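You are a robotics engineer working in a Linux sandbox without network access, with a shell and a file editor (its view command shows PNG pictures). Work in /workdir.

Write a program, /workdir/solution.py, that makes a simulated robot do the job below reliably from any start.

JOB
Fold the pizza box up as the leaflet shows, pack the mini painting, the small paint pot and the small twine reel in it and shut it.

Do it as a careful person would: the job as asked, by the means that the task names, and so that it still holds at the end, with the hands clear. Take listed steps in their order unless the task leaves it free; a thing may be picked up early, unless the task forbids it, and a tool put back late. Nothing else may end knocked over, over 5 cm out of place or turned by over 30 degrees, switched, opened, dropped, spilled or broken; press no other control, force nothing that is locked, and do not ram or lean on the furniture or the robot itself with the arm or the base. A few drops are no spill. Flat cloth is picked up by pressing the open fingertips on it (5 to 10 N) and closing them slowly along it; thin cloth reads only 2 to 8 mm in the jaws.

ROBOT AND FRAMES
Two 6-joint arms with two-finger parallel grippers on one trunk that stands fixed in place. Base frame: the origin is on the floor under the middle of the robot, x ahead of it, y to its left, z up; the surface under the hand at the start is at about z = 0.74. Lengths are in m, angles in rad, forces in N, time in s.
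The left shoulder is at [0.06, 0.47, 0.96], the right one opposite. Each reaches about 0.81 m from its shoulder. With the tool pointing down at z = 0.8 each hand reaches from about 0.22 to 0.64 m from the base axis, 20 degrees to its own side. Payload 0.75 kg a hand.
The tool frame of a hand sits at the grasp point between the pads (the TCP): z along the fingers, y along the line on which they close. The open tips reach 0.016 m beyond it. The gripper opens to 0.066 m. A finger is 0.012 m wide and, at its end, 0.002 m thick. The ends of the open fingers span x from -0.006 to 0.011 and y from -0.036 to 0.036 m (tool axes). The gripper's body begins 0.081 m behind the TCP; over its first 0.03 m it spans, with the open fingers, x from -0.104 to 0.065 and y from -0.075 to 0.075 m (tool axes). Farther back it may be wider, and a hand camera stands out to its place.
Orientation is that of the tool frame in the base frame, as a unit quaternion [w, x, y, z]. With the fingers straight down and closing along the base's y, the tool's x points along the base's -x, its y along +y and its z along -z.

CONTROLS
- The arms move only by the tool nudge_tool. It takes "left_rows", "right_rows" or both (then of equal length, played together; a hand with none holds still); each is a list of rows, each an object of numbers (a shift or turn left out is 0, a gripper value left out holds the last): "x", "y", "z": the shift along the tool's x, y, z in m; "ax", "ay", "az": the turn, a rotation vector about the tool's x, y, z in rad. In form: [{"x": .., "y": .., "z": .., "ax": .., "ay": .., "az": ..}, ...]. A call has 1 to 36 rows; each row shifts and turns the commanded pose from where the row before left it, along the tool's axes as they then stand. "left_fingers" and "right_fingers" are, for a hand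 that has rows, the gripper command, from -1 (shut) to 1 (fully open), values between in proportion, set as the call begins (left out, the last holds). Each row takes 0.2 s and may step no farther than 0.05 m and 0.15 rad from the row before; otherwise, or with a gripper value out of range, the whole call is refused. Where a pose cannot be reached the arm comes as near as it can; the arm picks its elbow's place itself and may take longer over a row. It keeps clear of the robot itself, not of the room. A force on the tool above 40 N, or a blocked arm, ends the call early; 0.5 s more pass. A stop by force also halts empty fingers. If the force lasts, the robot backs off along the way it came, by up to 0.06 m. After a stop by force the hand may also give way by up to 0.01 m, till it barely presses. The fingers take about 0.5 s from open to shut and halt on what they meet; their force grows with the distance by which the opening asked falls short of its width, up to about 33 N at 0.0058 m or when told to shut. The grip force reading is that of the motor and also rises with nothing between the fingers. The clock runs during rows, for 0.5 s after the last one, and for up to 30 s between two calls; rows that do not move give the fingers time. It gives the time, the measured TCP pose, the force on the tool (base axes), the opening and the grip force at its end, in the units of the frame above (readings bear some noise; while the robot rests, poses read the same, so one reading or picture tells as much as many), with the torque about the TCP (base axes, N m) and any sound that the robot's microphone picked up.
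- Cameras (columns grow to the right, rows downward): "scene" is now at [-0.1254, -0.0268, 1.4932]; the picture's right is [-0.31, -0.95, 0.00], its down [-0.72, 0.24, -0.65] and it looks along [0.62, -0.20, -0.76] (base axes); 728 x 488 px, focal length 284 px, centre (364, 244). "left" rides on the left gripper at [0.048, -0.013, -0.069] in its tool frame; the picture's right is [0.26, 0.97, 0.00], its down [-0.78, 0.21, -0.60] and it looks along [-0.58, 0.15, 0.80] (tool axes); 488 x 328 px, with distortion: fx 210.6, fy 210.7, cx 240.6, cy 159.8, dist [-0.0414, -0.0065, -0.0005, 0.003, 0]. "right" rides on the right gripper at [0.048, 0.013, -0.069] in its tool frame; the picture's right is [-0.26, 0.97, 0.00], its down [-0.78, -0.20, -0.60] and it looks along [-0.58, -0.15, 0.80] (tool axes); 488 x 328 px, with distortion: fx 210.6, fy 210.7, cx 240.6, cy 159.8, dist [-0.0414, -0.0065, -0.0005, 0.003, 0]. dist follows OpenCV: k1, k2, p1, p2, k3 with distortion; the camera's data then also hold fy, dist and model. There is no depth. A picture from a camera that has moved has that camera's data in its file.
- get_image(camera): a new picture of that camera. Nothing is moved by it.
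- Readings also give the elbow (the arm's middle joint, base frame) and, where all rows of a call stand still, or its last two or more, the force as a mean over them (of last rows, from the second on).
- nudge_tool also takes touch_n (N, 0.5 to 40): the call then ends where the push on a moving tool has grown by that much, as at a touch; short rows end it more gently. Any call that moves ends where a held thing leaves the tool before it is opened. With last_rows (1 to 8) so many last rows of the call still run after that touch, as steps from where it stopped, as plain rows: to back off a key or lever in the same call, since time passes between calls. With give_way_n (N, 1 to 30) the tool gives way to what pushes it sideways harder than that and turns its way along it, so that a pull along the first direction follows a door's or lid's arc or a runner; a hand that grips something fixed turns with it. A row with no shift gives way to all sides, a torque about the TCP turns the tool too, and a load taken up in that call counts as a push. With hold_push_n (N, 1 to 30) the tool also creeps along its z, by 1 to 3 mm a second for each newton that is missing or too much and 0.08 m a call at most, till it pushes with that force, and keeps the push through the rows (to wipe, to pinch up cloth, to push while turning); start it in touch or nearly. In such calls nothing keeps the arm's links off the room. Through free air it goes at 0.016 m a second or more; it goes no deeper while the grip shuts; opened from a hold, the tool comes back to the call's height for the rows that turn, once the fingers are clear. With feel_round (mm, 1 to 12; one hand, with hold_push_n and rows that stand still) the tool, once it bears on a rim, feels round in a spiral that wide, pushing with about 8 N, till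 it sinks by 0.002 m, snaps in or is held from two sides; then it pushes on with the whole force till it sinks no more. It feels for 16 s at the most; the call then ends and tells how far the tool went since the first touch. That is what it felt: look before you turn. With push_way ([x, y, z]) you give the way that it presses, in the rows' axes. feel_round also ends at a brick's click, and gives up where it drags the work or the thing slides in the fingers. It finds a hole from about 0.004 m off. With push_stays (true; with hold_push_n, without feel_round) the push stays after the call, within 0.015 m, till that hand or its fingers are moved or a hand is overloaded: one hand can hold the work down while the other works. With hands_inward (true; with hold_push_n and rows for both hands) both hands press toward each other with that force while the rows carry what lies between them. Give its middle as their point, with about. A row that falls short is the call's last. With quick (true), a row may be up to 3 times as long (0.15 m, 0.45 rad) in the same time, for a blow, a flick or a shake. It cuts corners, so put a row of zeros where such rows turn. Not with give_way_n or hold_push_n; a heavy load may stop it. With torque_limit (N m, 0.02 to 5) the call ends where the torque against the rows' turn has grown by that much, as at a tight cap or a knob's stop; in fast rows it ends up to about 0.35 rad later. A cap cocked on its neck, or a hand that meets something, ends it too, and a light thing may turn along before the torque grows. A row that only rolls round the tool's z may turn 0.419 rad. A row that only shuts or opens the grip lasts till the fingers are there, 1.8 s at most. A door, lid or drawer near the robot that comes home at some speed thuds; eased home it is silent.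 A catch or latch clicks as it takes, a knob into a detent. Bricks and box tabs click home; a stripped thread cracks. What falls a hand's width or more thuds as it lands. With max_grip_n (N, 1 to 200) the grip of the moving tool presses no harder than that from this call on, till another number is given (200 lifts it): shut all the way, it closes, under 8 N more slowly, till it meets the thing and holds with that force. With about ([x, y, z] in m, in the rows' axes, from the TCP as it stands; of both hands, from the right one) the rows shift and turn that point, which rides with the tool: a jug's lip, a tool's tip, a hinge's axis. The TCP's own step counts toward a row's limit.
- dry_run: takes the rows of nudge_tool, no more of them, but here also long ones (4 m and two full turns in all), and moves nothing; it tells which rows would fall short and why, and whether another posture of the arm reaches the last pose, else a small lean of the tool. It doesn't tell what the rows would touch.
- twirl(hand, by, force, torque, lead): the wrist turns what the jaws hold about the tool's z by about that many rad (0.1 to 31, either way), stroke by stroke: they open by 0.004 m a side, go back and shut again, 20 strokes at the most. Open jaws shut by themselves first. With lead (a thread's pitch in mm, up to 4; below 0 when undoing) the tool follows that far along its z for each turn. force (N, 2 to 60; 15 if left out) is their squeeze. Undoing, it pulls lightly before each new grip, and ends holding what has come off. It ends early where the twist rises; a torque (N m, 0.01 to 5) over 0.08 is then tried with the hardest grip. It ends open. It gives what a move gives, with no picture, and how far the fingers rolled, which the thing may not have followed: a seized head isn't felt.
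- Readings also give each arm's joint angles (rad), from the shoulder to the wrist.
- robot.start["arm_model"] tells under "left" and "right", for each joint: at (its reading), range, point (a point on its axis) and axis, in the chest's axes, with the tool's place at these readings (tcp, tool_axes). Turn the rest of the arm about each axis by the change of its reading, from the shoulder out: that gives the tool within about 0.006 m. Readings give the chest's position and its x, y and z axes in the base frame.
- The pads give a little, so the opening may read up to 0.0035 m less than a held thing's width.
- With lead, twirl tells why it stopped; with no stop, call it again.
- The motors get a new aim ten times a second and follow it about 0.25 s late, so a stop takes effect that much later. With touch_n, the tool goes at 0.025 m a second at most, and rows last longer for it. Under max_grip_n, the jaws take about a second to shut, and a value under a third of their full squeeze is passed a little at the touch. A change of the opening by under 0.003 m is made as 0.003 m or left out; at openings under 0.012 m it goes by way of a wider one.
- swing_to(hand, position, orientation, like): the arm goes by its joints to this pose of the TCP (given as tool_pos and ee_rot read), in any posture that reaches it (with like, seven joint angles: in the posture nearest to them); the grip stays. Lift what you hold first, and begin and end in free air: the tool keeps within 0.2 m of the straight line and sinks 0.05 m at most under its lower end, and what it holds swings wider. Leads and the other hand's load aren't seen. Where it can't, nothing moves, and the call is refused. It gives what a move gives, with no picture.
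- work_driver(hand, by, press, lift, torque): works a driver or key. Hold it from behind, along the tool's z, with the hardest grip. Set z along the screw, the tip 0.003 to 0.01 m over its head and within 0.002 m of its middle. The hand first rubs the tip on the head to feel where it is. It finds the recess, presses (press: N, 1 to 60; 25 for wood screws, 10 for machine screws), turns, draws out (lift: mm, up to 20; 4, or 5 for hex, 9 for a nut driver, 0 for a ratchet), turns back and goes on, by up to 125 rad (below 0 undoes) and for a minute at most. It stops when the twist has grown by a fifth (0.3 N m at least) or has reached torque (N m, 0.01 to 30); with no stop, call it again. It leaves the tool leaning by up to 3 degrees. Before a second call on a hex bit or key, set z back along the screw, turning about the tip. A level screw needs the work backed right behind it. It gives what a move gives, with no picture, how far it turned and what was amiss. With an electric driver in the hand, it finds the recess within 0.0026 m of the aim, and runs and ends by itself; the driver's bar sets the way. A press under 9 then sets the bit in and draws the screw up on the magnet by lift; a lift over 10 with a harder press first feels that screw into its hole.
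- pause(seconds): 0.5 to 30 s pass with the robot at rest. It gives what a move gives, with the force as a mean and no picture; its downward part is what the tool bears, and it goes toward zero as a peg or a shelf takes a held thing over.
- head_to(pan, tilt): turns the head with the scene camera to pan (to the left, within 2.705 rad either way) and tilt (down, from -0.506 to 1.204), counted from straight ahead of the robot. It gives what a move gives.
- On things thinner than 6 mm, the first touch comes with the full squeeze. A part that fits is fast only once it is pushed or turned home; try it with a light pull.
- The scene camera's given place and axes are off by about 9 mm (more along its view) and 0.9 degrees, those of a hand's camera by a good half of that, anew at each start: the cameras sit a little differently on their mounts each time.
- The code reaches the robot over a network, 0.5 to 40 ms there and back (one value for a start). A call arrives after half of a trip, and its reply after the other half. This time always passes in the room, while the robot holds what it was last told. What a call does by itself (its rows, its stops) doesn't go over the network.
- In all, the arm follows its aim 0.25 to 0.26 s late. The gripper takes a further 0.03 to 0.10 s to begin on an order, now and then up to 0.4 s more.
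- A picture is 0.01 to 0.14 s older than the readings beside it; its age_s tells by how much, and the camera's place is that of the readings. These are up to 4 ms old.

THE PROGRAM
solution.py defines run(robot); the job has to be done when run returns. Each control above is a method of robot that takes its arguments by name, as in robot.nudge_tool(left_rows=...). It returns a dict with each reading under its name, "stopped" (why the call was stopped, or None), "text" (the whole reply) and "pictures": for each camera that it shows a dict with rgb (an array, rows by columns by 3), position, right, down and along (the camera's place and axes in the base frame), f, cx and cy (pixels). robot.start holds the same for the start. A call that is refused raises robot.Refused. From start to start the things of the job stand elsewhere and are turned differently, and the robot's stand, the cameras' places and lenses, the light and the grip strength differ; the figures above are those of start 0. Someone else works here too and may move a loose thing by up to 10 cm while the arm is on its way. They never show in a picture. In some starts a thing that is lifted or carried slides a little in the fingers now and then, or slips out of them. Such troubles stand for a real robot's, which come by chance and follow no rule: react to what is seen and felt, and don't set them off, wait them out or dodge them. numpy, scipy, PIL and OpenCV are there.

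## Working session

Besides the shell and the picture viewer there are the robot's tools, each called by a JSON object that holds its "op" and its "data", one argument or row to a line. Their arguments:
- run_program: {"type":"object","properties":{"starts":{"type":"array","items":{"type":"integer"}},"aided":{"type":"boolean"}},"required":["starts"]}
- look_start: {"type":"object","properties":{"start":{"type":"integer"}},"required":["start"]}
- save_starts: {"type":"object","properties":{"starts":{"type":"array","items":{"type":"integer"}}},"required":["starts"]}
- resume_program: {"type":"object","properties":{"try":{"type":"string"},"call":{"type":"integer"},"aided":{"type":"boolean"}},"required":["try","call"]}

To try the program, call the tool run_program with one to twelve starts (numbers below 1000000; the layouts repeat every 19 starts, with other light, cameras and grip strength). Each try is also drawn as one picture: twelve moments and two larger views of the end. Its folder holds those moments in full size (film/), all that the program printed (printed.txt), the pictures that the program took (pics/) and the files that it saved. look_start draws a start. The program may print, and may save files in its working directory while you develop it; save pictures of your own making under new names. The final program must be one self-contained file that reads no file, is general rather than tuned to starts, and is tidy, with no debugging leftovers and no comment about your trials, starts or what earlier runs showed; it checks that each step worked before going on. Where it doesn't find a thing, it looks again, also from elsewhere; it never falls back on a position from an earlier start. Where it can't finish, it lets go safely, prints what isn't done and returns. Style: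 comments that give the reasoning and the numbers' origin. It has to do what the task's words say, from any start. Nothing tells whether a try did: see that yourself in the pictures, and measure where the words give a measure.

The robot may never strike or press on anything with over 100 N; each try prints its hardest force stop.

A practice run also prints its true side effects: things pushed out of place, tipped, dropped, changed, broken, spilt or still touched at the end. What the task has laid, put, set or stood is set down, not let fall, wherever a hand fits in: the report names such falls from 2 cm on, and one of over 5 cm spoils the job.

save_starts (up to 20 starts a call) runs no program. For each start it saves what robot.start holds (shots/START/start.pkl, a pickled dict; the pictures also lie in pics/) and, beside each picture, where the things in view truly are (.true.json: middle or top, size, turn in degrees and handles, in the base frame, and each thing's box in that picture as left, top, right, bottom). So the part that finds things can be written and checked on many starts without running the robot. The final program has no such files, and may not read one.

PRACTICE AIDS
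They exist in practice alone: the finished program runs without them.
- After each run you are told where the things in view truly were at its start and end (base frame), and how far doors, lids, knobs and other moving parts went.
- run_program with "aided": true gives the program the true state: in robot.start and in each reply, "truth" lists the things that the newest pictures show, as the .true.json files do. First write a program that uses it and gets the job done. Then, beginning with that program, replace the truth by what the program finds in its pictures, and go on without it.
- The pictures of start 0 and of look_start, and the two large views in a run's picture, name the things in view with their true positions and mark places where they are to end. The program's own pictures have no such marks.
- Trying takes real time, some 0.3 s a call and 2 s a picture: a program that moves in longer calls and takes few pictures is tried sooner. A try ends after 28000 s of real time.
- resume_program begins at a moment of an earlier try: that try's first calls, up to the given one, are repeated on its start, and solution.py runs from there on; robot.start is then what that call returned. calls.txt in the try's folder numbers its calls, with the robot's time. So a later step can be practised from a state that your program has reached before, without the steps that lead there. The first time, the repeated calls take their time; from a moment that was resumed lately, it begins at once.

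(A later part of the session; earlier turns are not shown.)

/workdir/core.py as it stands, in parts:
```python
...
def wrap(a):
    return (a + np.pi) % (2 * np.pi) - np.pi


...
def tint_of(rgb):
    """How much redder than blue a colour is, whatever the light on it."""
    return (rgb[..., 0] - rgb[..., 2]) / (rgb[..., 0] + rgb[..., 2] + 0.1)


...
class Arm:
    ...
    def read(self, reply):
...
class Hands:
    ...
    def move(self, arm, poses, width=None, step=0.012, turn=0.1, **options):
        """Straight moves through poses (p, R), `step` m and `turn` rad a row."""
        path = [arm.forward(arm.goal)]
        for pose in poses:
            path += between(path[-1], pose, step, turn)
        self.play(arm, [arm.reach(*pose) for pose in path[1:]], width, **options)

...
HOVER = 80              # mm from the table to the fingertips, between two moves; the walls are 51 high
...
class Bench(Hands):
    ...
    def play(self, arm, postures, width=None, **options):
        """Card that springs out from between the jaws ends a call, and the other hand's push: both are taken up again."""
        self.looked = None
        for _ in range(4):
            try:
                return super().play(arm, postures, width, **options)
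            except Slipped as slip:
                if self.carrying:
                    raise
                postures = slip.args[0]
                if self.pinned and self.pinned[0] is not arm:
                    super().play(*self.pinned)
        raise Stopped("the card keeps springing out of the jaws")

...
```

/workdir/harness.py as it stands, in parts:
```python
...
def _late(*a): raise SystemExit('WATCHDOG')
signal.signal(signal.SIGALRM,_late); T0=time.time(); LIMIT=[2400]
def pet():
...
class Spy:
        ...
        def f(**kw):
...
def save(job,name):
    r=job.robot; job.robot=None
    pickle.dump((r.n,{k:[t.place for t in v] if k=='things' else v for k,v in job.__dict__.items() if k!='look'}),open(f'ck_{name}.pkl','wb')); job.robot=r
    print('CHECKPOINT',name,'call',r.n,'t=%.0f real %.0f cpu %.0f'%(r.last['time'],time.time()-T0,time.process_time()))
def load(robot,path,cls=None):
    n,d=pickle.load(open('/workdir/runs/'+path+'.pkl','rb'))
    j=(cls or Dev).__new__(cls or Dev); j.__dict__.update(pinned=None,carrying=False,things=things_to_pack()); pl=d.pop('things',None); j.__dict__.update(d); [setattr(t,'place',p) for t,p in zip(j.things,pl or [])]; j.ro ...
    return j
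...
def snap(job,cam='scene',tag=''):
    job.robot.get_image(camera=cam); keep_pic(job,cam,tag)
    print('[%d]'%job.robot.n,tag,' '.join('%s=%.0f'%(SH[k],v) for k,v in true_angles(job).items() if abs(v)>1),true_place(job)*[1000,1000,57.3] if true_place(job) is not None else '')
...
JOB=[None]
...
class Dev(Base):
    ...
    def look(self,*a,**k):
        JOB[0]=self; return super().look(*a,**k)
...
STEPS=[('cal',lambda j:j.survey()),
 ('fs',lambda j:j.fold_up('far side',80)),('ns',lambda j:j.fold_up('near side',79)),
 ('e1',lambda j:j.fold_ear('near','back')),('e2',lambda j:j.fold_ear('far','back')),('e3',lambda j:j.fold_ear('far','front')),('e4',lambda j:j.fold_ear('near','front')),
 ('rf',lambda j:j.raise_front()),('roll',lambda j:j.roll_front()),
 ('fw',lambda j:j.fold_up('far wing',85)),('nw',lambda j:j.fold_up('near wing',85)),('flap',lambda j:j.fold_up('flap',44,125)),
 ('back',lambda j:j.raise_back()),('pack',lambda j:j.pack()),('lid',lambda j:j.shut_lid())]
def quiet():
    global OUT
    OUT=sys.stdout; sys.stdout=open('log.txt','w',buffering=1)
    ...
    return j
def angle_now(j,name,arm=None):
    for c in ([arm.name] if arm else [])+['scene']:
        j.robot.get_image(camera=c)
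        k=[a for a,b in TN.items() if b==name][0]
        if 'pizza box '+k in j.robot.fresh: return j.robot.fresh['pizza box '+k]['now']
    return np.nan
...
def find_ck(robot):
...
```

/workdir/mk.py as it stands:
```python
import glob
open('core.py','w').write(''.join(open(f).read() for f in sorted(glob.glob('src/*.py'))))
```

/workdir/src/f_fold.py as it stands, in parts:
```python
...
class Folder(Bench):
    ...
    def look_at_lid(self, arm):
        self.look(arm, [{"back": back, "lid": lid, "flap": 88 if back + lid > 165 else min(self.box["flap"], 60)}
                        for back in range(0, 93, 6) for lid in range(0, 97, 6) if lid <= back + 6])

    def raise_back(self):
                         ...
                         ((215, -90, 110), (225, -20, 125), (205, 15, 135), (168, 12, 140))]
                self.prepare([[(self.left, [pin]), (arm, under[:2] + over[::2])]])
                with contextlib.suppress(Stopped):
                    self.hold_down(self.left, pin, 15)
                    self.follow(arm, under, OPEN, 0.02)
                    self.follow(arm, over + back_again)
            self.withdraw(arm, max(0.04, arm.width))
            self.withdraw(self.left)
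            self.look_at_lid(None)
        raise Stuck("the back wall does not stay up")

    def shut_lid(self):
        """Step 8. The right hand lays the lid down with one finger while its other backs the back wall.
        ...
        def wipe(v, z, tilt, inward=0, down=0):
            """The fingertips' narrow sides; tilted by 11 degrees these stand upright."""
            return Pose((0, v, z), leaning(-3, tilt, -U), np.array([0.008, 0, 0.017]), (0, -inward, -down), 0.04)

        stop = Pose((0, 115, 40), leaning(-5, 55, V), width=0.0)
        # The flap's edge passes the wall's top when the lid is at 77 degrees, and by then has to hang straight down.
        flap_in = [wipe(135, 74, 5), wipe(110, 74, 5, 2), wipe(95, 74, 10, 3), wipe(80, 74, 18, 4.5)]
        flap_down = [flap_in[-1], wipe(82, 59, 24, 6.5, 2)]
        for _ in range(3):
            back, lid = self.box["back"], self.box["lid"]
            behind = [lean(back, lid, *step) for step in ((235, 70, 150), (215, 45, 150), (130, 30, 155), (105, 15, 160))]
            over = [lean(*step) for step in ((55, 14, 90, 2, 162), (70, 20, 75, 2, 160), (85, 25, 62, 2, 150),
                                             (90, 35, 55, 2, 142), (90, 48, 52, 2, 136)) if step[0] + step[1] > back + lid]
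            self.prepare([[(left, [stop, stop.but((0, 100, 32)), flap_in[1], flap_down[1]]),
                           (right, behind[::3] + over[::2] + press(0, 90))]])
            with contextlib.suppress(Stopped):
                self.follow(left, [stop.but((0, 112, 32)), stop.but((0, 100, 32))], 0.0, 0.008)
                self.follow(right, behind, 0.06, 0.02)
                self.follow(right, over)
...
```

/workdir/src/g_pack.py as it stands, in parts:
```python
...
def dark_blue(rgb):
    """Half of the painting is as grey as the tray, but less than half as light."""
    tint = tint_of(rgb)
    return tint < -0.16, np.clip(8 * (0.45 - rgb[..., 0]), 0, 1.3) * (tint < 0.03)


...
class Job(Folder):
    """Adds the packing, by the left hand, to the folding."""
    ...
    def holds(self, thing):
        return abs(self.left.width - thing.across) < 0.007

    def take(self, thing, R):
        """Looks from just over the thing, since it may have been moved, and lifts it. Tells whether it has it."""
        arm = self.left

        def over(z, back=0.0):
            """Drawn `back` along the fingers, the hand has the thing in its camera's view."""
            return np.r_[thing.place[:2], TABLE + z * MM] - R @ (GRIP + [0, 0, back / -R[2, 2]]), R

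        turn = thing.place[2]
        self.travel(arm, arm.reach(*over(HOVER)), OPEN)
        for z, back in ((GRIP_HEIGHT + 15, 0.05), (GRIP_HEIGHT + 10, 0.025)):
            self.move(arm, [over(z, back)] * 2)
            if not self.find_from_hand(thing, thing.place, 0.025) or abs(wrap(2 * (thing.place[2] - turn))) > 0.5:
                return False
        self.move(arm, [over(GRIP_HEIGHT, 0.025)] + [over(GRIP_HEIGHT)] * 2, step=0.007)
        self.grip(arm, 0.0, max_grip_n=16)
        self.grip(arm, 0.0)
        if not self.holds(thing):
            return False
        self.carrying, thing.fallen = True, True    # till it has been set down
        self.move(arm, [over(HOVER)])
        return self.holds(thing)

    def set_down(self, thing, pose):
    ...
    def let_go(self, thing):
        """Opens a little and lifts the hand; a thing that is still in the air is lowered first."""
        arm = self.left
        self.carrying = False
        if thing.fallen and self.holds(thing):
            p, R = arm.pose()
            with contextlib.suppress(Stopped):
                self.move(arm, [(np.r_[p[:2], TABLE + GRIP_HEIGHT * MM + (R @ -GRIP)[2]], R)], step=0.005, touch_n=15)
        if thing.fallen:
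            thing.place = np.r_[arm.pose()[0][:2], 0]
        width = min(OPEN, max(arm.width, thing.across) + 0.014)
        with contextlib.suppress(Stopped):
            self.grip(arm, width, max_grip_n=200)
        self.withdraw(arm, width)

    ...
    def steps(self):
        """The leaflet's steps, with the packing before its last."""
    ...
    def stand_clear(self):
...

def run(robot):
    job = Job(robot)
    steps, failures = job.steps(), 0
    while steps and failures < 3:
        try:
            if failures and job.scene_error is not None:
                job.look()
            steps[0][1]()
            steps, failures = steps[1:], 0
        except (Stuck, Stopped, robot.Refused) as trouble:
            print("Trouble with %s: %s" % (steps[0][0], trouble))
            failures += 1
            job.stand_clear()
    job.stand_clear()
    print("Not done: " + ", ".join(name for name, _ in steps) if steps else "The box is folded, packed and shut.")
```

View /workdir/runs/100_start18/film.png

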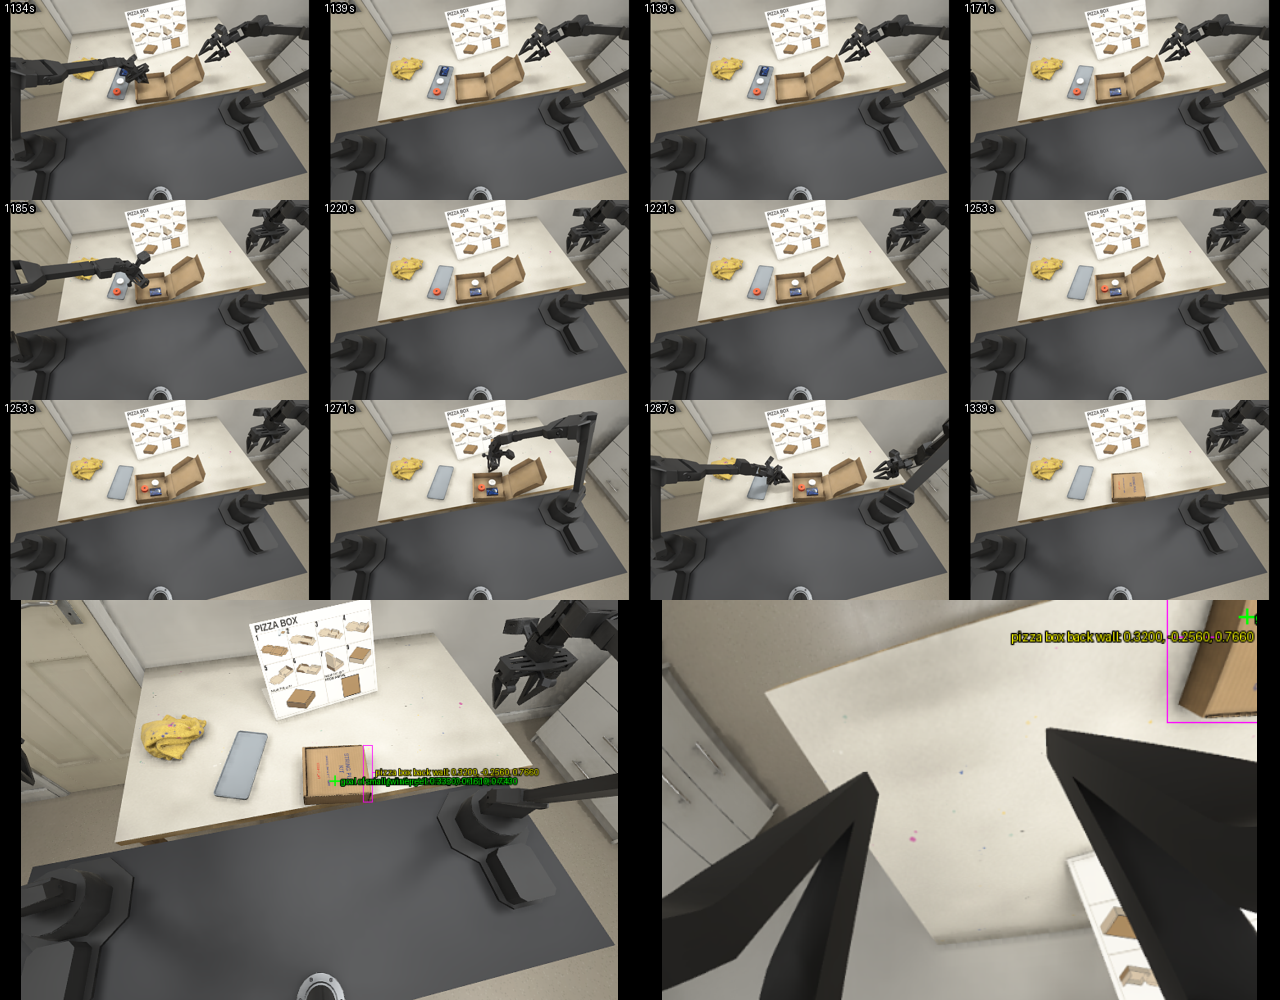

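```bash
cd /workdir; cat t17.py; python3 t17.py runs/100_start18/find_0798.pkl; ls runs/100_start18 | head -50
```

```text
import pickle,sys,numpy as np,cv2
from core import *
rows=[]
for f in sys.argv[1:]:
    raw,cam,near,reach,name,T=pickle.load(open(f,'rb')); sh=Shot('left' if raw['rgb'].shape[0]<400 else 'scene',raw); t=[t for t in things_to_pack() if t.name==name][0]
    ok=t.find(sh,cam,near,reach); print(f,ok,t.place,T and T['centre'],np.median(sh.rgb.reshape(-1,3),0))
    st=np.arange(-164,164)*0.0005; v=np.nan_to_num(level_view(sh.rgb,cam,near[0]+st,near[1]+st,TABLE+CARD+t.height))
    a=np.clip(v[...,::-1]*180,0,255).astype(np.uint8).copy(); L=t.looks(v)[1]; b=np.clip((L-L.min())/np.ptp(L)*255,0,255).astype(np.uint8)[...,None].repeat(3,2)
    if ok:
        for p in t.outline@rot_z(t.place[2])[:2,:2].T+t.place[:2]: cv2.circle(a,tuple(((p-near[:2])/0.0005+164).astype(int)[::-1].tolist()),2,(0,255,0),-1)
    rows.append(np.hstack([cv2.resize(raw['rgb'][...,::-1],(488,328)),a,b]))
cv2.imwrite('tmp/m.png',np.vstack(rows))
runs/100_start18/find_0798.pkl False None [0.323, -0.081, 0.751] [0.5560345  0.5263158  0.49763033]
calls.txt
ck_lid.pkl
ck_pack.pkl
film
film.png
find_0781.pkl
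find_0783.pkl
find_0798.pkl
find_0800.pkl
find_0802.pkl
find_0804.pkl
find_0806.pkl
find_0811.pkl
find_0813.pkl
find_0833.pkl
find_0835.pkl
log.txt
look_0775.pkl
look_0790.pkl
look_0797.pkl
look_0820.pkl
look_0827.pkl
look_0842.pkl
look_0849.pkl
look_0855.pkl
look_0862.pkl
look_0865.pkl
look_0870.pkl
look_0893.pkl
pics
printed.txt
sheet.png
solution.py
```

View /workdir/tmp/m.png

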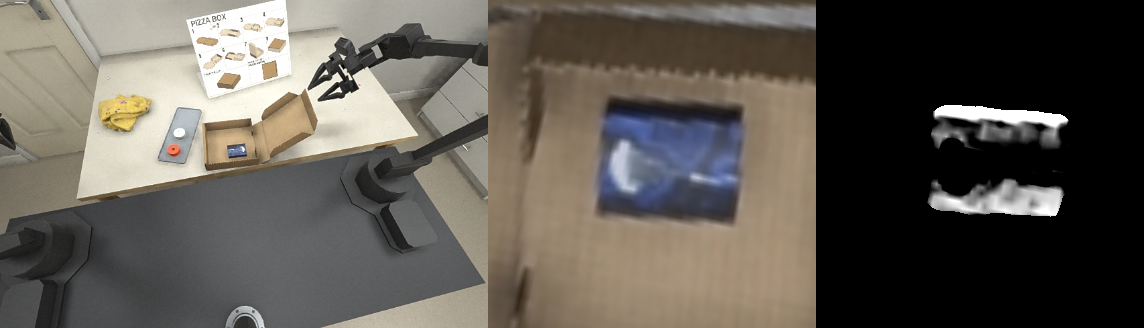

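```bash
cd /workdir; cat t16.py; python3 - <<'E'
s=open('src/g_pack.py').read()
s=s.replace('''    """Half of the painting is as grey as the tray, but less than half as light."""
    tint = tint_of(rgb)
    return tint < -0.16, np.clip(8 * (0.45 - rgb[..., 0]), 0, 1.3) * (tint < 0.03)
''','''    """Half of the painting is blue; the rest is as grey as the tray, but less than half as light."""
    tint = tint_of(rgb)
    return tint < -0.16, np.clip(8 * (0.45 - rgb[..., 0]), 0, 1.3) * (tint < 0.03) + np.clip(-5 * tint, -0.7, 1.3)
''')
open('src/g_pack.py','w').write(s)
E
python3 t16.py 2>&1 | tail -22; python3 mk.py; python3 t16.py 2>&1 | tail -22; python3 t17.py runs/100_start18/find_07*.pkl runs/100_start18/find_080[0246].pkl
```

```text
import pickle,json,numpy as np,cv2,time
from core import *
np.set_printoptions(precision=0,suppress=True,linewidth=200)
for i in range(19):
    s=pickle.load(open(f'shots/{i}/start.pkl','rb')); sh=Shot('scene',s['pictures']['scene'])
    T={t['name']:t for t in json.load(open(f'shots/{i}/pics/000_scene.true.json'))['things']}
    c=np.array(T['small paint pot']['centre']); out=[]; t0=time.time()
    for t in things_to_pack():
        ok=t.find(sh,sh.given,c,0.4 if i%2 else 0.15)
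        out.append((np.r_[(t.place[:2]-T[t.name]['centre'][:2])*1e3,np.degrees(wrap(2*(t.place[2]-np.radians(T[t.name]['yaw']+90)))/2)*(not t.radius)]) if ok and t.name in T else ok)
    print(i,*out,'%.1f'%(time.time()-t0))
0 [18. 19. -1.] [15. 18.  0.] [15. 17.  0.] 0.1
1 [-21.  -2.   2.] [-20.  -5.   0.] [-15.  -6.   0.] 0.6
2 [18. -2.  1.] [18. -4. -0.] [18. -4. -0.] 0.1
3 [0. 1. 1.] [ 0. -0. -0.] [ 0. -1. -0.] 0.6
4 [ 8. 12.  1.] [ 6. 10. -0.] [ 8.  9. -0.] 0.1
5 [ -5. -14.  -2.] [ -8. -14.   0.] [ -9. -14.   0.] 0.6
6 [16.  0.  2.] [17.  3.  0.] [20.  4.  0.] 0.1
7 [ 8. 19.  2.] [ 6. 17. -0.] [ 7. 16. -0.] 0.6
8 [-2.  4.  1.] [-2.  2.  0.] [1. 4. 0.] 0.1
9 [20. 23. -1.] [22. 22. -0.] [26. 23. -0.] 0.6
10 [-14. -13.   0.] [-18. -14.   0.] [-20. -13.   0.] 0.1
11 [17.  6.  0.] [16.  5. -0.] [17.  5. -0.] 0.6
12 [-21.   1.   1.] [-19.  -3.   0.] [-14.  -2.   0.] 0.1
13 [13.  5.  2.] [13.  6. -0.] [15.  7. -0.] 0.6
14 [-2. 10. -1.] [-3. 10. -0.] [-2. 11. -0.] 0.1
15 [-2. 14.  1.] [-3. 13. -0.] [-3. 14. -0.] 0.6
16 [ 7. -8. -1.] [  8. -10.   0.] [ 11. -10.   0.] 0.2
17 [ 2. -8. -0.] [ 1. -8.  0.] [ 3. -8.  0.] 0.7
18 [19.  8.  0.] [16.  9.  0.] [14.  9.  0.] 0.1
0 [19. 18.  0.] [15. 18.  0.] [15. 17.  0.] 0.1
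1 [-21.  -3.   2.] [-20.  -5.   0.] [-15.  -6.   0.] 0.7
2 [19. -2. -1.] [18. -4. -0.] [18. -4. -0.] 0.1
3 [ 1.  1. -2.] [ 0. -0. -0.] [ 0. -1. -0.] 0.6
4 [10. 12.  0.] [ 6. 10. -0.] [ 8.  9. -0.] 0.1
5 [ -5. -14.  -1.] [ -8. -14.   0.] [ -9. -14.   0.] 0.6
6 [17.  0.  1.] [17.  3.  0.] [20.  4.  0.] 0.1
7 [ 9. 19.  1.] [ 6. 17. -0.] [ 7. 16. -0.] 0.6
8 [-0.  4. -0.] [-2.  2.  0.] [1. 4. 0.] 0.1
9 [20. 23. -2.] [22. 22. -0.] [26. 23. -0.] 0.6
10 [-14. -13.  -2.] [-18. -14.   0.] [-20. -13.   0.] 0.1
11 [18.  6. -0.] [16.  5. -0.] [17.  5. -0.] 0.6
12 [-20.   1.  -1.] [-19.  -3.   0.] [-14.  -2.   0.] 0.1
13 [13.  6.  1.] [13.  6. -0.] [15.  7. -0.] 0.6
14 [-1. 10. -3.] [-3. 10. -0.] [-2. 11. -0.] 0.1
15 [-1. 14. -1.] [-3. 13. -0.] [-3. 14. -0.] 0.6
16 [ 7. -9. -1.] [  8. -10.   0.] [ 11. -10.   0.] 0.1
17 [ 3. -8.  1.] [ 1. -8.  0.] [ 3. -8.  0.] 0.6
18 [20.  7.  1.] [16.  9.  0.] [14.  9.  0.] 0.1
runs/100_start18/find_0781.pkl True [ 0.53880519  0.09294805 -0.3341069 ] [0.53, 0.095, 0.752] [0.76836157 0.7696629  0.75595236]
runs/100_start18/find_0783.pkl True [ 0.53951313  0.09286869 -0.34132626] [0.53, 0.095, 0.752] [0.6685083 0.6666667 0.6744186]
runs/100_start18/find_0798.pkl True [ 0.32657518 -0.08181045  1.50006996] [0.323, -0.081, 0.751] [0.5560345  0.5263158  0.49763033]
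runs/100_start18/find_0800.pkl True [ 0.32754661 -0.08200092  1.48284661] [0.323, -0.081, 0.751] [0.54468083 0.5151515  0.4813084 ]
runs/100_start18/find_0802.pkl False None [0.323, -0.081, 0.751] [0.6041667  0.53846157 0.45901638]
runs/100_start18/find_0804.pkl False None [0.323, -0.081, 0.751] [0.6862745 0.6213592 0.507772 ]
runs/100_start18/find_0806.pkl True [ 0.32331486 -0.08234378  1.49252226] [0.323, -0.081, 0.751] [0.66169155 0.61463416 0.5073892 ]
```

```bash
cd /workdir; python3 - <<'E'
s=open('src/g_pack.py').read()
s=s.replace('''        """Looks from just over the thing, since it may have been moved, and lifts it. Tells whether it has it."""''','''        """Looks from just over the thing, since it may have been moved, and lifts it if it is still there."""''')
s=s.replace('''abs(wrap(2 * (thing.place[2] - turn))) > 0.5:
                return False
''','''abs(wrap(2 * (thing.place[2] - turn))) > 0.5:
                return
''')
s=s.replace('''        if not self.holds(thing):
            return False
        self.carrying, thing.fallen = True, True    # till it has been set down
        self.move(arm, [over(HOVER)])
        return self.holds(thing)
''','''        if self.holds(thing):
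            self.carrying, thing.fallen = True, True    # till it has been set down
            self.move(arm, [over(HOVER)])
''')
s=s.replace('''                with contextlib.suppress(Stopped):
                    if self.take(thing, R):
                        self.set_down(thing, pose)
''','''                with contextlib.suppress(Stopped):
                    self.take(thing, R)
                for _ in range(3):      # a stop on the way does no harm as long as it is still in the jaws
                    if self.carrying and thing.fallen and self.holds(thing):
                        with contextlib.suppress(Stopped):
                            self.set_down(thing, pose)
''')
i=s.index('\n\ndef run(robot):')
s=s[:i]+'''
    def work(self, steps):
        """Does the steps in their order, each with three tries. Returns the names of those not done."""
        for k, (name, step) in enumerate(steps):
            for attempt in range(3):
                try:
                    if attempt and self.scene_error is not None:
                        self.look()
                    step()
                    break
                except (Stuck, Stopped, self.robot.Refused) as trouble:
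                    print("Trouble with %s: %s" % (name, trouble))
                    self.stand_clear()
            else:
                return [name for name, _ in steps[k:]]
        self.stand_clear()
        return []


def run(robot):
    job = Job(robot)
    undone = job.work(job.steps())
    print("Not done: " + ", ".join(undone) if undone else "The box is folded, packed and shut.")
'''
open('src/g_pack.py','w').write(s)

s=open('src/f_fold.py').read()
s=s.replace('''        for _ in range(3):
            back, lid = self.box["back"], self.box["lid"]
            behind =''','''        for _ in range(4):
            back, lid = self.box["back"], self.box["lid"]
            if back > 82 and lid > 84:
                return
            behind =''')
s=s.replace('''            self.look_at_lid(None)
            if self.box["back"] > 82 and self.box["lid"] > 84:
                return
''','''            self.look_at_lid(None)
''')
open('src/f_fold.py','w').write(s)

s=open('harness.py').read()
s=s.replace("LIMIT=[2400]","LIMIT=[5000]")
s=s.replace('''def angle_now(''','''def full(robot,last=None):
    """as core.run, with checkpoints"""
    quiet(); names=[n for n,_ in STEPS]
    if robot.start['time']>1: ck=find_ck(robot); print('from',ck); j=load(robot,ck); first=names.index(ck.split('ck_')[1])+1
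    else: j=Dev(Spy(robot)); first=0
    JOB[0]=j
    def wrap_(n,f):
        def g(): f(); save(j,n)
        return n,g
    st=[wrap_(n,f) for n,(_,f) in zip(names,j.steps())][first:names.index(last)+1 if last else None]
    undone=j.work(st); print('UNDONE',undone)
    if j.box is not None: snap(j,'scene','end')
    print(''.join(open('log.txt').readlines()[-2:]),file=OUT)
def angle_now(''')
open('harness.py','w').write(s)
E
python3 mk.py; cat > solution.py <<'E'
import sys; sys.path.insert(0,'/workdir')
from harness import *
def run(robot): full(robot)
E
python3 -c "import solution"
```

```text
(no output)
```

{"op": "run_program", "data": {
  "starts": [0,1,5,6,9,11],
  "aided": true
}}

```text
start 0: the program ran to its end; ended at 1526 s after 1057 calls; force stops 7, the hardest at 45 N; side effects: none; picture: runs/101_start0/film.png
truly, at the start (base frame, m): pizza box middle [0.372, -0.217, 0.741], turned -175.0 degrees; mini painting middle [0.451, 0.087, 0.752], turned -99.0 degrees; pizza box inside top [0.373, -0.219, 0.743], turned -175.0 degrees; small paint pot middle [0.362, 0.102, 0.754], turned -99.0 degrees; small twine reel middle [0.285, 0.115, 0.754], turned -99.0 degrees; kit tray middle [0.372, 0.1, 0.745], turned -99.0 degrees; pizza box inner wall middle [0.356, -0.043, 0.741], turned to 0.0 degrees (shut 90.0, open 0.0); pizza box wall top middle [0.359, -0.07, 0.741], turned to -0.0 degrees (shut 90.0, open 0.0); pizza box front wall middle [0.361, -0.097, 0.741], turned to -0.0 degrees (shut 90.0, open 0.0); pizza box right front ear middle [0.246, -0.106, 0.741], turned to -0.0 degrees (shut 90.0, open 0.0); pizza box left front ear middle [0.476, -0.085, 0.741], turned to -0.0 degrees (shut 90.0, open 0.0); pizza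 box right side middle [0.257, -0.228, 0.741], turned to 0.0 degrees (shut 90.0, open 0.0); pizza box right back ear middle [0.269, -0.348, 0.741], turned to 0.0 degrees (shut 90.0, open 0.0); pizza box back wall middle [0.384, -0.338, 0.741], turned to -0.0 degrees (shut 90.0, open 0.0); pizza box left side middle [0.488, -0.207, 0.741], turned to 0.0 degrees (shut 90.0, open 0.0); pizza box left back ear middle [0.499, -0.326, 0.741], turned to 0.0 degrees (shut 90.0, open 0.0)
truly, at the end (base frame, m): pizza box middle [0.327, -0.173, 0.741], turned 168.0 degrees; mini painting middle [0.29, -0.184, 0.751], turned 169.0 degrees; pizza box inside top [0.327, -0.175, 0.743], turned 168.0 degrees; small paint pot middle [0.356, -0.204, 0.753], turned 12.0 degrees; small twine reel middle [0.336, -0.129, 0.753], turned 116.0 degrees; pizza box back wall middle [0.306, -0.268, 0.766], turned to 87.3 degrees (shut 90.0, open 0.0); yellow t-shirt middle [0.515, 0.355, 0.762], its own corners (two of the hem, then the upper outer ends) [[0.565, 0.379, 0.743], [0.511, 0.35, 0.742], [0.482, 0.417, 0.741], [0.559, 0.24, 0.741]], the middle of its top edge [0.47, 0.32, 0.742], 22% lying open; pizza box left back ear middle [0.37, -0.278, 0.766], turned to 89.4 degrees (shut 90.0, open 0.0); pizza box right back ear middle [0.244, -0.25, 0.766], turned to 89.4 degrees (shut 90.0, open 0.0); pizza box lid middle [0.326, -0.18, 0.79], turned to 92.4 degrees (shut 90.0, open 0.0)
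truly, parts that move: pizza box inner wall turns from 90 (shut) to 0 (open) degrees: 0 at the start, 0 to 109.8 on the way, 97.4 at the end; pizza box wall top turns from 90 (shut) to 0 (open) degrees: -0 at the start, -0.2 to 97.3 on the way, 81.6 at the end; pizza box front wall turns from 90 (shut) to 0 (open) degrees: -0 at the start, -0.1 to 93 on the way, 89.5 at the end; pizza box right front ear turns from 90 (shut) to 0 (open) degrees: -0 at the start, -28.5 to 163.7 on the way, 89.6 at the end; pizza box left front ear turns from 90 (shut) to 0 (open) degrees: -0 at the start, -24.3 to 166.7 on the way, 89.6 at the end; pizza box right side turns from 90 (shut) to 0 (open) degrees: 0 at the start, 0 to 147.1 on the way, 89.2 at the end; pizza box right back ear turns from 90 (shut) to 0 (open) degrees: 0 at the start, -28.5 to 172 on the way, 89.4 at the end; pizza box back wall turns from 90 (shut) to 0 (open) degrees: -0 at the start, -0.4 to 90.6 on the way, 87.3 at the end
UNDONE ['lid']
[1057] end fS=89 nS=89 fFE=90 nFE=90 fBE=89 nBE=89 F=90 T=82 I=97 B=87 L=92 fW=90 nW=86 P=51 [ 327. -173.  -12.]

start 1: the program ran to its end; ended at 1642 s after 1038 calls; force stops 6, the hardest at 54 N; side effects: none; picture: runs/101_start1/film.png
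truly, at the start (base frame, m): pizza box middle [0.348, -0.054, 0.741], turned 145.0 degrees; mini painting middle [0.514, 0.237, 0.752], turned -102.0 degrees; pizza box inside top [0.347, -0.056, 0.743], turned 145.0 degrees; small paint pot middle [0.426, 0.255, 0.754], turned -102.0 degrees; small twine reel middle [0.35, 0.271, 0.754], turned -102.0 degrees; pizza box back wall middle [0.279, -0.153, 0.741], turned to -0.0 degrees (shut 90.0, open 0.0); pizza box left side middle [0.443, -0.121, 0.741], turned to 0.0 degrees (shut 90.0, open 0.0); pizza box right side middle [0.254, 0.013, 0.741], turned to 0.0 degrees (shut 90.0, open 0.0); pizza box front wall middle [0.418, 0.044, 0.741], turned to -0.0 degrees (shut 90.0, open 0.0); pizza box left back ear middle [0.373, -0.219, 0.741], turned to 0.0 degrees (shut 90.0, open 0.0); kit tray middle [0.436, 0.253, 0.745], turned -102.0 degrees; pizza box wall top middle [0.434, 0.067, 0.741], turned to -0.0 degrees (shut 90.0, open 0.0); pizza box left front ear middle [0.513, -0.021, 0.741], turned to -0.0 degrees (shut 90.0, open 0.0); pizza box right front ear middle [0.325, 0.113, 0.741], turned to -0.0 degrees (shut 90.0, open 0.0); pizza box inner wall middle [0.45, 0.089, 0.741], turned to 0.0 degrees (shut 90.0, open 0.0); pizza box lid middle [0.212, -0.247, 0.741], turned to -0.0 degrees (shut 90.0, open 0.0)
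truly, at the end (base frame, m): pizza box middle [0.497, 0.11, 0.741], turned 173.0 degrees; mini painting middle [0.459, 0.098, 0.751], turned 169.0 degrees; pizza box inside top [0.497, 0.108, 0.743], turned 173.0 degrees; small paint pot middle [0.531, 0.082, 0.753], turned -154.0 degrees; small twine reel middle [0.502, 0.151, 0.753], turned 13.0 degrees; yellow t-shirt middle [0.515, 0.505, 0.762], its own corners (two of the hem, then the upper outer ends) [[0.565, 0.529, 0.743], [0.511, 0.5, 0.742], [0.482, 0.567, 0.741], [0.559, 0.39, 0.741]], the middle of its top edge [0.469, 0.47, 0.742], 22% lying open; kit tray middle [0.438, 0.271, 0.745], turned -97.0 degrees; pizza box wall top middle [0.508, 0.203, 0.79], turned to 80.4 degrees (shut 90.0, open 0.0)
truly, parts that move: pizza box back wall turns from 90 (shut) to 0 (open) degrees: -0 at the start, -0.4 to 90.6 on the way, 71.1 at the end; pizza box left side turns from 90 (shut) to 0 (open) degrees: 0 at the start, 0 to 148.3 on the way, 88.7 at the end; pizza box right side turns from 90 (shut) to 0 (open) degrees: 0 at the start, 0 to 143.1 on the way, 88.7 at the end; pizza box front wall turns from 90 (shut) to 0 (open) degrees: -0 at the start, -0.1 to 93.1 on the way, 89.5 at the end; pizza box left back ear turns from 90 (shut) to 0 (open) degrees: 0 at the start, -28 to 172 on the way, 92.9 at the end; pizza box wall top turns from 90 (shut) to 0 (open) degrees: -0 at the start, -0.2 to 97 on the way, 80.4 at the end; pizza box left front ear turns from 90 (shut) to 0 (open) degrees: -0 at the start, -27.8 to 163.4 on the way, 89.6 at the end; pizza box right front ear turns from 90 (shut) to 0 (open) degrees: -0 at the start, -17.2 to 164.8 on the way, 89.6 at the end
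UNDONE ['lid']
[1038] end fS=89 nS=89 fFE=90 nFE=90 fBE=93 nBE=93 F=90 T=80 I=99 B=34 L=55 fW=84 nW=84 P=-7 [497. 110.  -7.]

start 5: the program ran to its end; ended at 1553 s after 1067 calls; force stops 6, the hardest at 42 N; side effects: none; picture: runs/101_start5/film.png
truly, at the start (base frame, m): pizza box middle [0.293, -0.194, 0.741], turned 177.0 degrees; mini painting middle [0.38, 0.159, 0.752], turned 73.0 degrees; pizza box inside top [0.293, -0.196, 0.743], turned 177.0 degrees; small paint pot middle [0.466, 0.133, 0.754], turned 73.0 degrees; small twine reel middle [0.541, 0.111, 0.754], turned 73.0 degrees; kit tray middle [0.457, 0.136, 0.745], turned 73.0 degrees; yellow t-shirt middle [0.465, 0.405, 0.762], its own corners (two of the hem, then the upper outer ends) [[0.515, 0.429, 0.743], [0.461, 0.399, 0.742], [0.432, 0.467, 0.741], [0.509, 0.29, 0.741]], the middle of its top edge [0.419, 0.37, 0.742], 22% lying open; pizza box front wall middle [0.299, -0.074, 0.741], turned to -0.0 degrees (shut 90.0, open 0.0); pizza box left side middle [0.409, -0.2, 0.741], turned to 0.0 degrees (shut 90.0, open 0.0); pizza box wall top middle [0.3, -0.046, 0.741], turned to -0.0 degrees (shut 90.0, open 0.0); pizza box left front ear middle [0.415, -0.078, 0.741], turned to -0.0 degrees (shut 90.0, open 0.0); pizza box right side middle [0.178, -0.189, 0.741], turned to 0.0 degrees (shut 90.0, open 0.0); pizza box back wall middle [0.287, -0.315, 0.741], turned to -0.0 degrees (shut 90.0, open 0.0); pizza box inner wall middle [0.302, -0.02, 0.741], turned to 0.0 degrees (shut 90.0, open 0.0); pizza box left back ear middle [0.403, -0.32, 0.741], turned to 0.0 degrees (shut 90.0, open 0.0); box leaflet middle [0.58, -0.266, 0.873], turned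 -94.0 degrees
truly, at the end (base frame, m): pizza box middle [0.344, -0.142, 0.741], turned 171.0 degrees; mini painting middle [0.311, -0.164, 0.751], turned -8.0 degrees; pizza box inside top [0.344, -0.143, 0.743], turned 171.0 degrees; small paint pot middle [0.376, -0.172, 0.753], turned 123.0 degrees; small twine reel middle [0.352, -0.102, 0.753], turned -12.0 degrees; yellow t-shirt middle [0.465, 0.405, 0.762], its own corners (two of the hem, then the upper outer ends) [[0.515, 0.429, 0.743], [0.461, 0.399, 0.742], [0.432, 0.467, 0.741], [0.509, 0.29, 0.741]], the middle of its top edge [0.419, 0.37, 0.742], 22% lying open; pizza box back wall middle [0.329, -0.238, 0.766], turned to 87.5 degrees (shut 90.0, open 0.0); pizza box left back ear middle [0.394, -0.244, 0.766], turned to 89.5 degrees (shut 90.0, open 0.0); pizza box right back ear middle [0.266, -0.224, 0.766], turned to 89.4 degrees (shut 90.0, open 0.0)
truly, parts that move: pizza box front wall turns from 90 (shut) to 0 (open) degrees: -0 at the start, -1.4 to 91.5 on the way, 89.5 at the end; pizza box left side turns from 90 (shut) to 0 (open) degrees: 0 at the start, 0 to 147.9 on the way, 89.6 at the end; pizza box wall top turns from 90 (shut) to 0 (open) degrees: -0 at the start, -0.2 to 96.6 on the way, 80.9 at the end; pizza box left front ear turns from 90 (shut) to 0 (open) degrees: -0 at the start, -25.6 to 166 on the way, 89.6 at the end; pizza box right side turns from 90 (shut) to 0 (open) degrees: 0 at the start, 0 to 154.5 on the way, 89.6 at the end; pizza box back wall turns from 90 (shut) to 0 (open) degrees: -0 at the start, -0.4 to 90.6 on the way, 87.5 at the end; pizza box inner wall turns from 90 (shut) to 0 (open) degrees: 0 at the start, 0 to 110.2 on the way, 98.1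 at the end; pizza box left back ear turns from 90 (shut) to 0 (open) degrees: 0 at the start, -25.9 to 172 on the way, 89.5 at the end
UNDONE []
[1067] end fS=89 nS=90 fFE=90 nFE=90 fBE=90 nBE=89 F=90 T=81 I=98 B=88 L=9 fW=90 nW=86 P=59 [ 344. -142.   -9.]

start 6: the program ran to its end; ended at 1250 s after 853 calls; force stops 2, the hardest at 46 N; side effects: none; picture: runs/101_start6/film.png
truly, at the start (base frame, m): pizza box middle [0.381, -0.15, 0.741], turned 161.0 degrees; mini painting middle [0.47, 0.118, 0.752], turned 88.0 degrees; pizza box inside top [0.38, -0.152, 0.743], turned 161.0 degrees; small paint pot middle [0.56, 0.116, 0.754], turned 88.0 degrees; small twine reel middle [0.638, 0.114, 0.754], turned 88.0 degrees; pizza box right side middle [0.271, -0.112, 0.741], turned to 0.0 degrees (shut 90.0, open 0.0); pizza box front wall middle [0.42, -0.036, 0.741], turned to -0.0 degrees (shut 90.0, open 0.0); pizza box right front ear middle [0.311, 0.003, 0.741], turned to -0.0 degrees (shut 90.0, open 0.0); pizza box back wall middle [0.341, -0.264, 0.741], turned to -0.0 degrees (shut 90.0, open 0.0); pizza box right back ear middle [0.232, -0.226, 0.741], turned to 0.0 degrees (shut 90.0, open 0.0); pizza box wall top middle [0.429, -0.01, 0.741], turned to -0.0 degrees (shut 90.0, open 0.0); pizza box inner wall middle [0.438, 0.016, 0.741], turned to 0.0 degrees (shut 90.0, open 0.0); pizza box left side middle [0.49, -0.188, 0.741], turned to 0.0 degrees (shut 90.0, open 0.0); pizza box left front ear middle [0.53, -0.072, 0.741], turned to -0.0 degrees (shut 90.0, open 0.0); pizza box left back ear middle [0.451, -0.301, 0.741], turned to 0.0 degrees (shut 90.0, open 0.0); kit tray middle [0.55, 0.116, 0.745],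 turned 88.0 degrees
truly, at the end (base frame, m): pizza box middle [0.362, -0.034, 0.741], turned 171.0 degrees; mini painting middle [0.325, -0.055, 0.751], turned -9.0 degrees; pizza box inside top [0.361, -0.036, 0.743], turned 171.0 degrees; small paint pot middle [0.392, -0.062, 0.753], turned 125.0 degrees; small twine reel middle [0.369, 0.016, 0.753], turned 5.0 degrees; yellow t-shirt middle [0.515, 0.405, 0.762], its own corners (two of the hem, then the upper outer ends) [[0.566, 0.428, 0.743], [0.511, 0.399, 0.742], [0.483, 0.467, 0.741], [0.559, 0.29, 0.741]], the middle of its top edge [0.47, 0.37, 0.742], 22% lying open
truly, parts that move: pizza box right side turns from 90 (shut) to 0 (open) degrees: 0 at the start, 0 to 142.3 on the way, 89.1 at the end; pizza box front wall turns from 90 (shut) to 0 (open) degrees: -0 at the start, -0 to 95.2 on the way, 89.5 at the end; pizza box right front ear turns from 90 (shut) to 0 (open) degrees: -0 at the start, -16 to 167.4 on the way, 89.6 at the end; pizza box back wall turns from 90 (shut) to 0 (open) degrees: -0 at the start, -0.4 to 90.6 on the way, 83 at the end; pizza box right back ear turns from 90 (shut) to 0 (open) degrees: 0 at the start, -16 to 172 on the way, 89 at the end; pizza box wall top turns from 90 (shut) to 0 (open) degrees: -0 at the start, -0.2 to 92.5 on the way, 79.5 at the end; pizza box inner wall turns from 90 (shut) to 0 (open) degrees: 0 at the start, 0 to 109.8 on the way, 99.5 at the end; pizza box left side turns from 90 (shut) to 0 (open) degrees: 0 at the start, 0 to 148.5 on the way, 89.1 at the end
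UNDONE ['lid']
[853] end fS=89 nS=89 fFE=90 nFE=90 fBE=93 nBE=90 F=90 T=79 I=100 B=33 L=8 fW=87 nW=91 P=60 [362. -34.  -9.]

start 9: the program ran to its end; ended at 1537 s after 1016 calls; force stops 10, the hardest at 56 N; side effects: none; picture: runs/101_start9/film.png
truly, at the start (base frame, m): pizza box middle [0.257, -0.065, 0.741], turned -174.0 degrees; mini painting middle [0.389, 0.245, 0.752], turned 104.0 degrees; pizza box inside top [0.257, -0.066, 0.743], turned -174.0 degrees; small paint pot middle [0.477, 0.266, 0.754], turned 104.0 degrees; small twine reel middle [0.552, 0.285, 0.754], turned 104.0 degrees; pizza box left side middle [0.372, -0.052, 0.741], turned to 0.0 degrees (shut 90.0, open 0.0); pizza box left front ear middle [0.358, 0.07, 0.741], turned to -0.0 degrees (shut 90.0, open 0.0); pizza box front wall middle [0.244, 0.056, 0.741], turned to -0.0 degrees (shut 90.0, open 0.0); pizza box left back ear middle [0.385, -0.171, 0.741], turned to 0.0 degrees (shut 90.0, open 0.0); pizza box wall top middle [0.241, 0.083, 0.741], turned to -0.0 degrees (shut 90.0, open 0.0); pizza box back wall middle [0.27, -0.185, 0.741], turned to -0.0 degrees (shut 90.0, open 0.0); pizza box inner wall middle [0.238, 0.109, 0.741], turned to 0.0 degrees (shut 90.0, open 0.0); kit tray middle [0.467, 0.264, 0.745], turned 104.0 degrees; box leaflet middle [0.621, -0.154, 0.873], turned -95.0 degrees; pizza box left lid wing middle [0.389, -0.291, 0.741], turned to 0.0 degrees (shut 90.0, open 0.0); pizza box lid middle [0.283, -0.299, 0.741], turned to 0.0 degrees (shut 90.0, open 0.0)
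truly, at the end (base frame, m): pizza box middle [0.475, 0.041, 0.741], turned 173.0 degrees; mini painting middle [0.439, 0.025, 0.751], turned 171.0 degrees; pizza box inside top [0.475, 0.04, 0.743], turned 173.0 degrees; small paint pot middle [0.508, 0.014, 0.753], turned 39.0 degrees; small twine reel middle [0.481, 0.076, 0.753], turned 46.0 degrees; yellow t-shirt middle [0.465, 0.505, 0.762], its own corners (two of the hem, then the upper outer ends) [[0.516, 0.528, 0.743], [0.461, 0.499, 0.742], [0.433, 0.567, 0.741], [0.509, 0.39, 0.741]], the middle of its top edge [0.42, 0.47, 0.742], 22% lying open; kit tray middle [0.467, 0.264, 0.745], turned 104.0 degrees
truly, parts that move: pizza box left side turns from 90 (shut) to 0 (open) degrees: 0 at the start, 0 to 148.7 on the way, 88.9 at the end; pizza box left front ear turns from 90 (shut) to 0 (open) degrees: -0 at the start, -28.9 to 164.2 on the way, 89.6 at the end; pizza box front wall turns from 90 (shut) to 0 (open) degrees: -0 at the start, -0 to 95.1 on the way, 89.4 at the end; pizza box left back ear turns from 90 (shut) to 0 (open) degrees: 0 at the start, -29.2 to 172 on the way, 92.7 at the end; pizza box wall top turns from 90 (shut) to 0 (open) degrees: -0 at the start, -0.2 to 97.2 on the way, 85 at the end; pizza box back wall turns from 90 (shut) to 0 (open) degrees: -0 at the start, -0.3 to 90.6 on the way, 59.6 at the end; pizza box inner wall turns from 90 (shut) to 0 (open) degrees: 0 at the start, 0 to 108.6 on the way, 94.1 at the end; pizza box left lid wing turns from 90 (shut) to 0 (open) degrees: 0 at the start, 0 to 160.3 on the way, 85.9 at the end
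UNDONE ['lid']
[1016] end fS=89 nS=89 fFE=90 nFE=90 fBE=93 nBE=92 F=89 T=85 I=94 B=33 L=56 fW=86 nW=85 P=-3 [475.  41.  -7.]

start 11: the program ran to its end; ended at 1339 s after 940 calls; force stops 5, the hardest at 40 N; side effects: none; picture: runs/101_start11/film.png
truly, at the start (base frame, m): pizza box middle [0.383, -0.257, 0.741], turned -153.0 degrees; mini painting middle [0.508, 0.11, 0.752], turned -86.0 degrees; pizza box inside top [0.384, -0.258, 0.743], turned -153.0 degrees; small paint pot middle [0.418, 0.103, 0.754], turned -86.0 degrees; small twine reel middle [0.34, 0.097, 0.754], turned -86.0 degrees; kit tray middle [0.428, 0.104, 0.745], turned -86.0 degrees; pizza box back wall middle [0.437, -0.365, 0.741], turned to -0.0 degrees (shut 90.0, open 0.0); pizza box right side middle [0.28, -0.308, 0.741], turned to 0.0 degrees (shut 90.0, open 0.0); pizza box right back ear middle [0.333, -0.416, 0.741], turned to 0.0 degrees (shut 90.0, open 0.0); pizza box inner wall middle [0.305, -0.1, 0.741], turned to 0.0 degrees (shut 90.0, open 0.0); pizza box left side middle [0.486, -0.205, 0.741], turned to 0.0 degrees (shut 90.0, open 0.0); pizza box left front ear middle [0.432, -0.095, 0.741], turned to -0.0 degrees (shut 90.0, open 0.0); pizza box left back ear middle [0.54, -0.312, 0.741], turned to 0.0 degrees (shut 90.0, open 0.0); pizza box front wall middle [0.329, -0.148, 0.741], turned to -0.0 degrees (shut 90.0, open 0.0); pizza box wall top middle [0.317, -0.124, 0.741], turned to -0.0 degrees (shut 90.0, open 0.0); pizza box right front ear middle [0.225, -0.199, 0.741], turned to -0.0 degrees (shut 90.0, open 0.0)
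truly, at the end (base frame, m): pizza box middle [0.315, -0.065, 0.741], turned -176.0 degrees; mini painting middle [0.286, -0.091, 0.751], turned -174.0 degrees; pizza box inside top [0.315, -0.067, 0.743], turned -176.0 degrees; small paint pot middle [0.418, 0.103, 0.754], turned -86.0 degrees; small twine reel middle [0.34, 0.097, 0.754], turned -86.0 degrees; pizza box left side middle [0.406, -0.059, 0.766], turned to 89.1 degrees (shut 90.0, open 0.0); pizza box right side middle [0.223, -0.071, 0.766], turned to 89.0 degrees (shut 90.0, open 0.0); pizza box right back ear middle [0.256, -0.162, 0.766], turned to 90.9 degrees (shut 90.0, open 0.0); pizza box left back ear middle [0.386, -0.153, 0.766], turned to 91.5 degrees (shut 90.0, open 0.0); pizza box wall top middle [0.308, 0.028, 0.79], turned to 81.9 degrees (shut 90.0, open 0.0); pizza box inner wall middle [0.309, 0.025, 0.767], turned to 97.1 degrees (shut 90.0, open 0.0); pizza box left front ear middle [0.371, 0.033, 0.766], turned to 89.6 degrees (shut 90.0, open 0.0); pizza box front wall middle [0.308, 0.032, 0.766], turned to 89.5 degrees (shut 90.0, open 0.0); pizza box back wall middle [0.323, -0.182, 0.754], turned to 30.5 degrees (shut 90.0, open 0.0); pizza box left lid wing middle [0.415, -0.259, 0.839], turned to 89.4 degrees (shut 90.0, open 0.0); pizza box right lid wing middle [0.241, -0.271, 0.839], turned to 87.3 degrees (shut 90.0, open 0.0)
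truly, parts that move: pizza box back wall turns from 90 (shut) to 0 (open) degrees: -0 at the start, -0.5 to 90.6 on the way, 30.5 at the end; pizza box right side turns from 90 (shut) to 0 (open) degrees: 0 at the start, 0 to 148.9 on the way, 89 at the end; pizza box right back ear turns from 90 (shut) to 0 (open) degrees: 0 at the start, -36.2 to 172 on the way, 90.9 at the end; pizza box inner wall turns from 90 (shut) to 0 (open) degrees: 0 at the start, -0.1 to 109.3 on the way, 97.1 at the end; pizza box left side turns from 90 (shut) to 0 (open) degrees: 0 at the start, 0 to 151.6 on the way, 89.1 at the end; pizza box left front ear turns from 90 (shut) to 0 (open) degrees: -0 at the start, -41.8 to 167 on the way, 89.6 at the end; pizza box left back ear turns from 90 (shut) to 0 (open) degrees: 0 at the start, -42.3 to 172 on the way, 91.5 at the end; pizza box front wall turns from 90 (shut) to 0 (open) degrees: -0 at the start, -1 to 91.2 on the way, 89.5 at the end
UNDONE ['pack', 'lid']
[940] end fS=89 nS=89 fFE=90 nFE=90 fBE=92 nBE=91 F=90 T=82 I=97 B=30 L=8 fW=89 nW=87 P=66 [315. -65.   4.]
```

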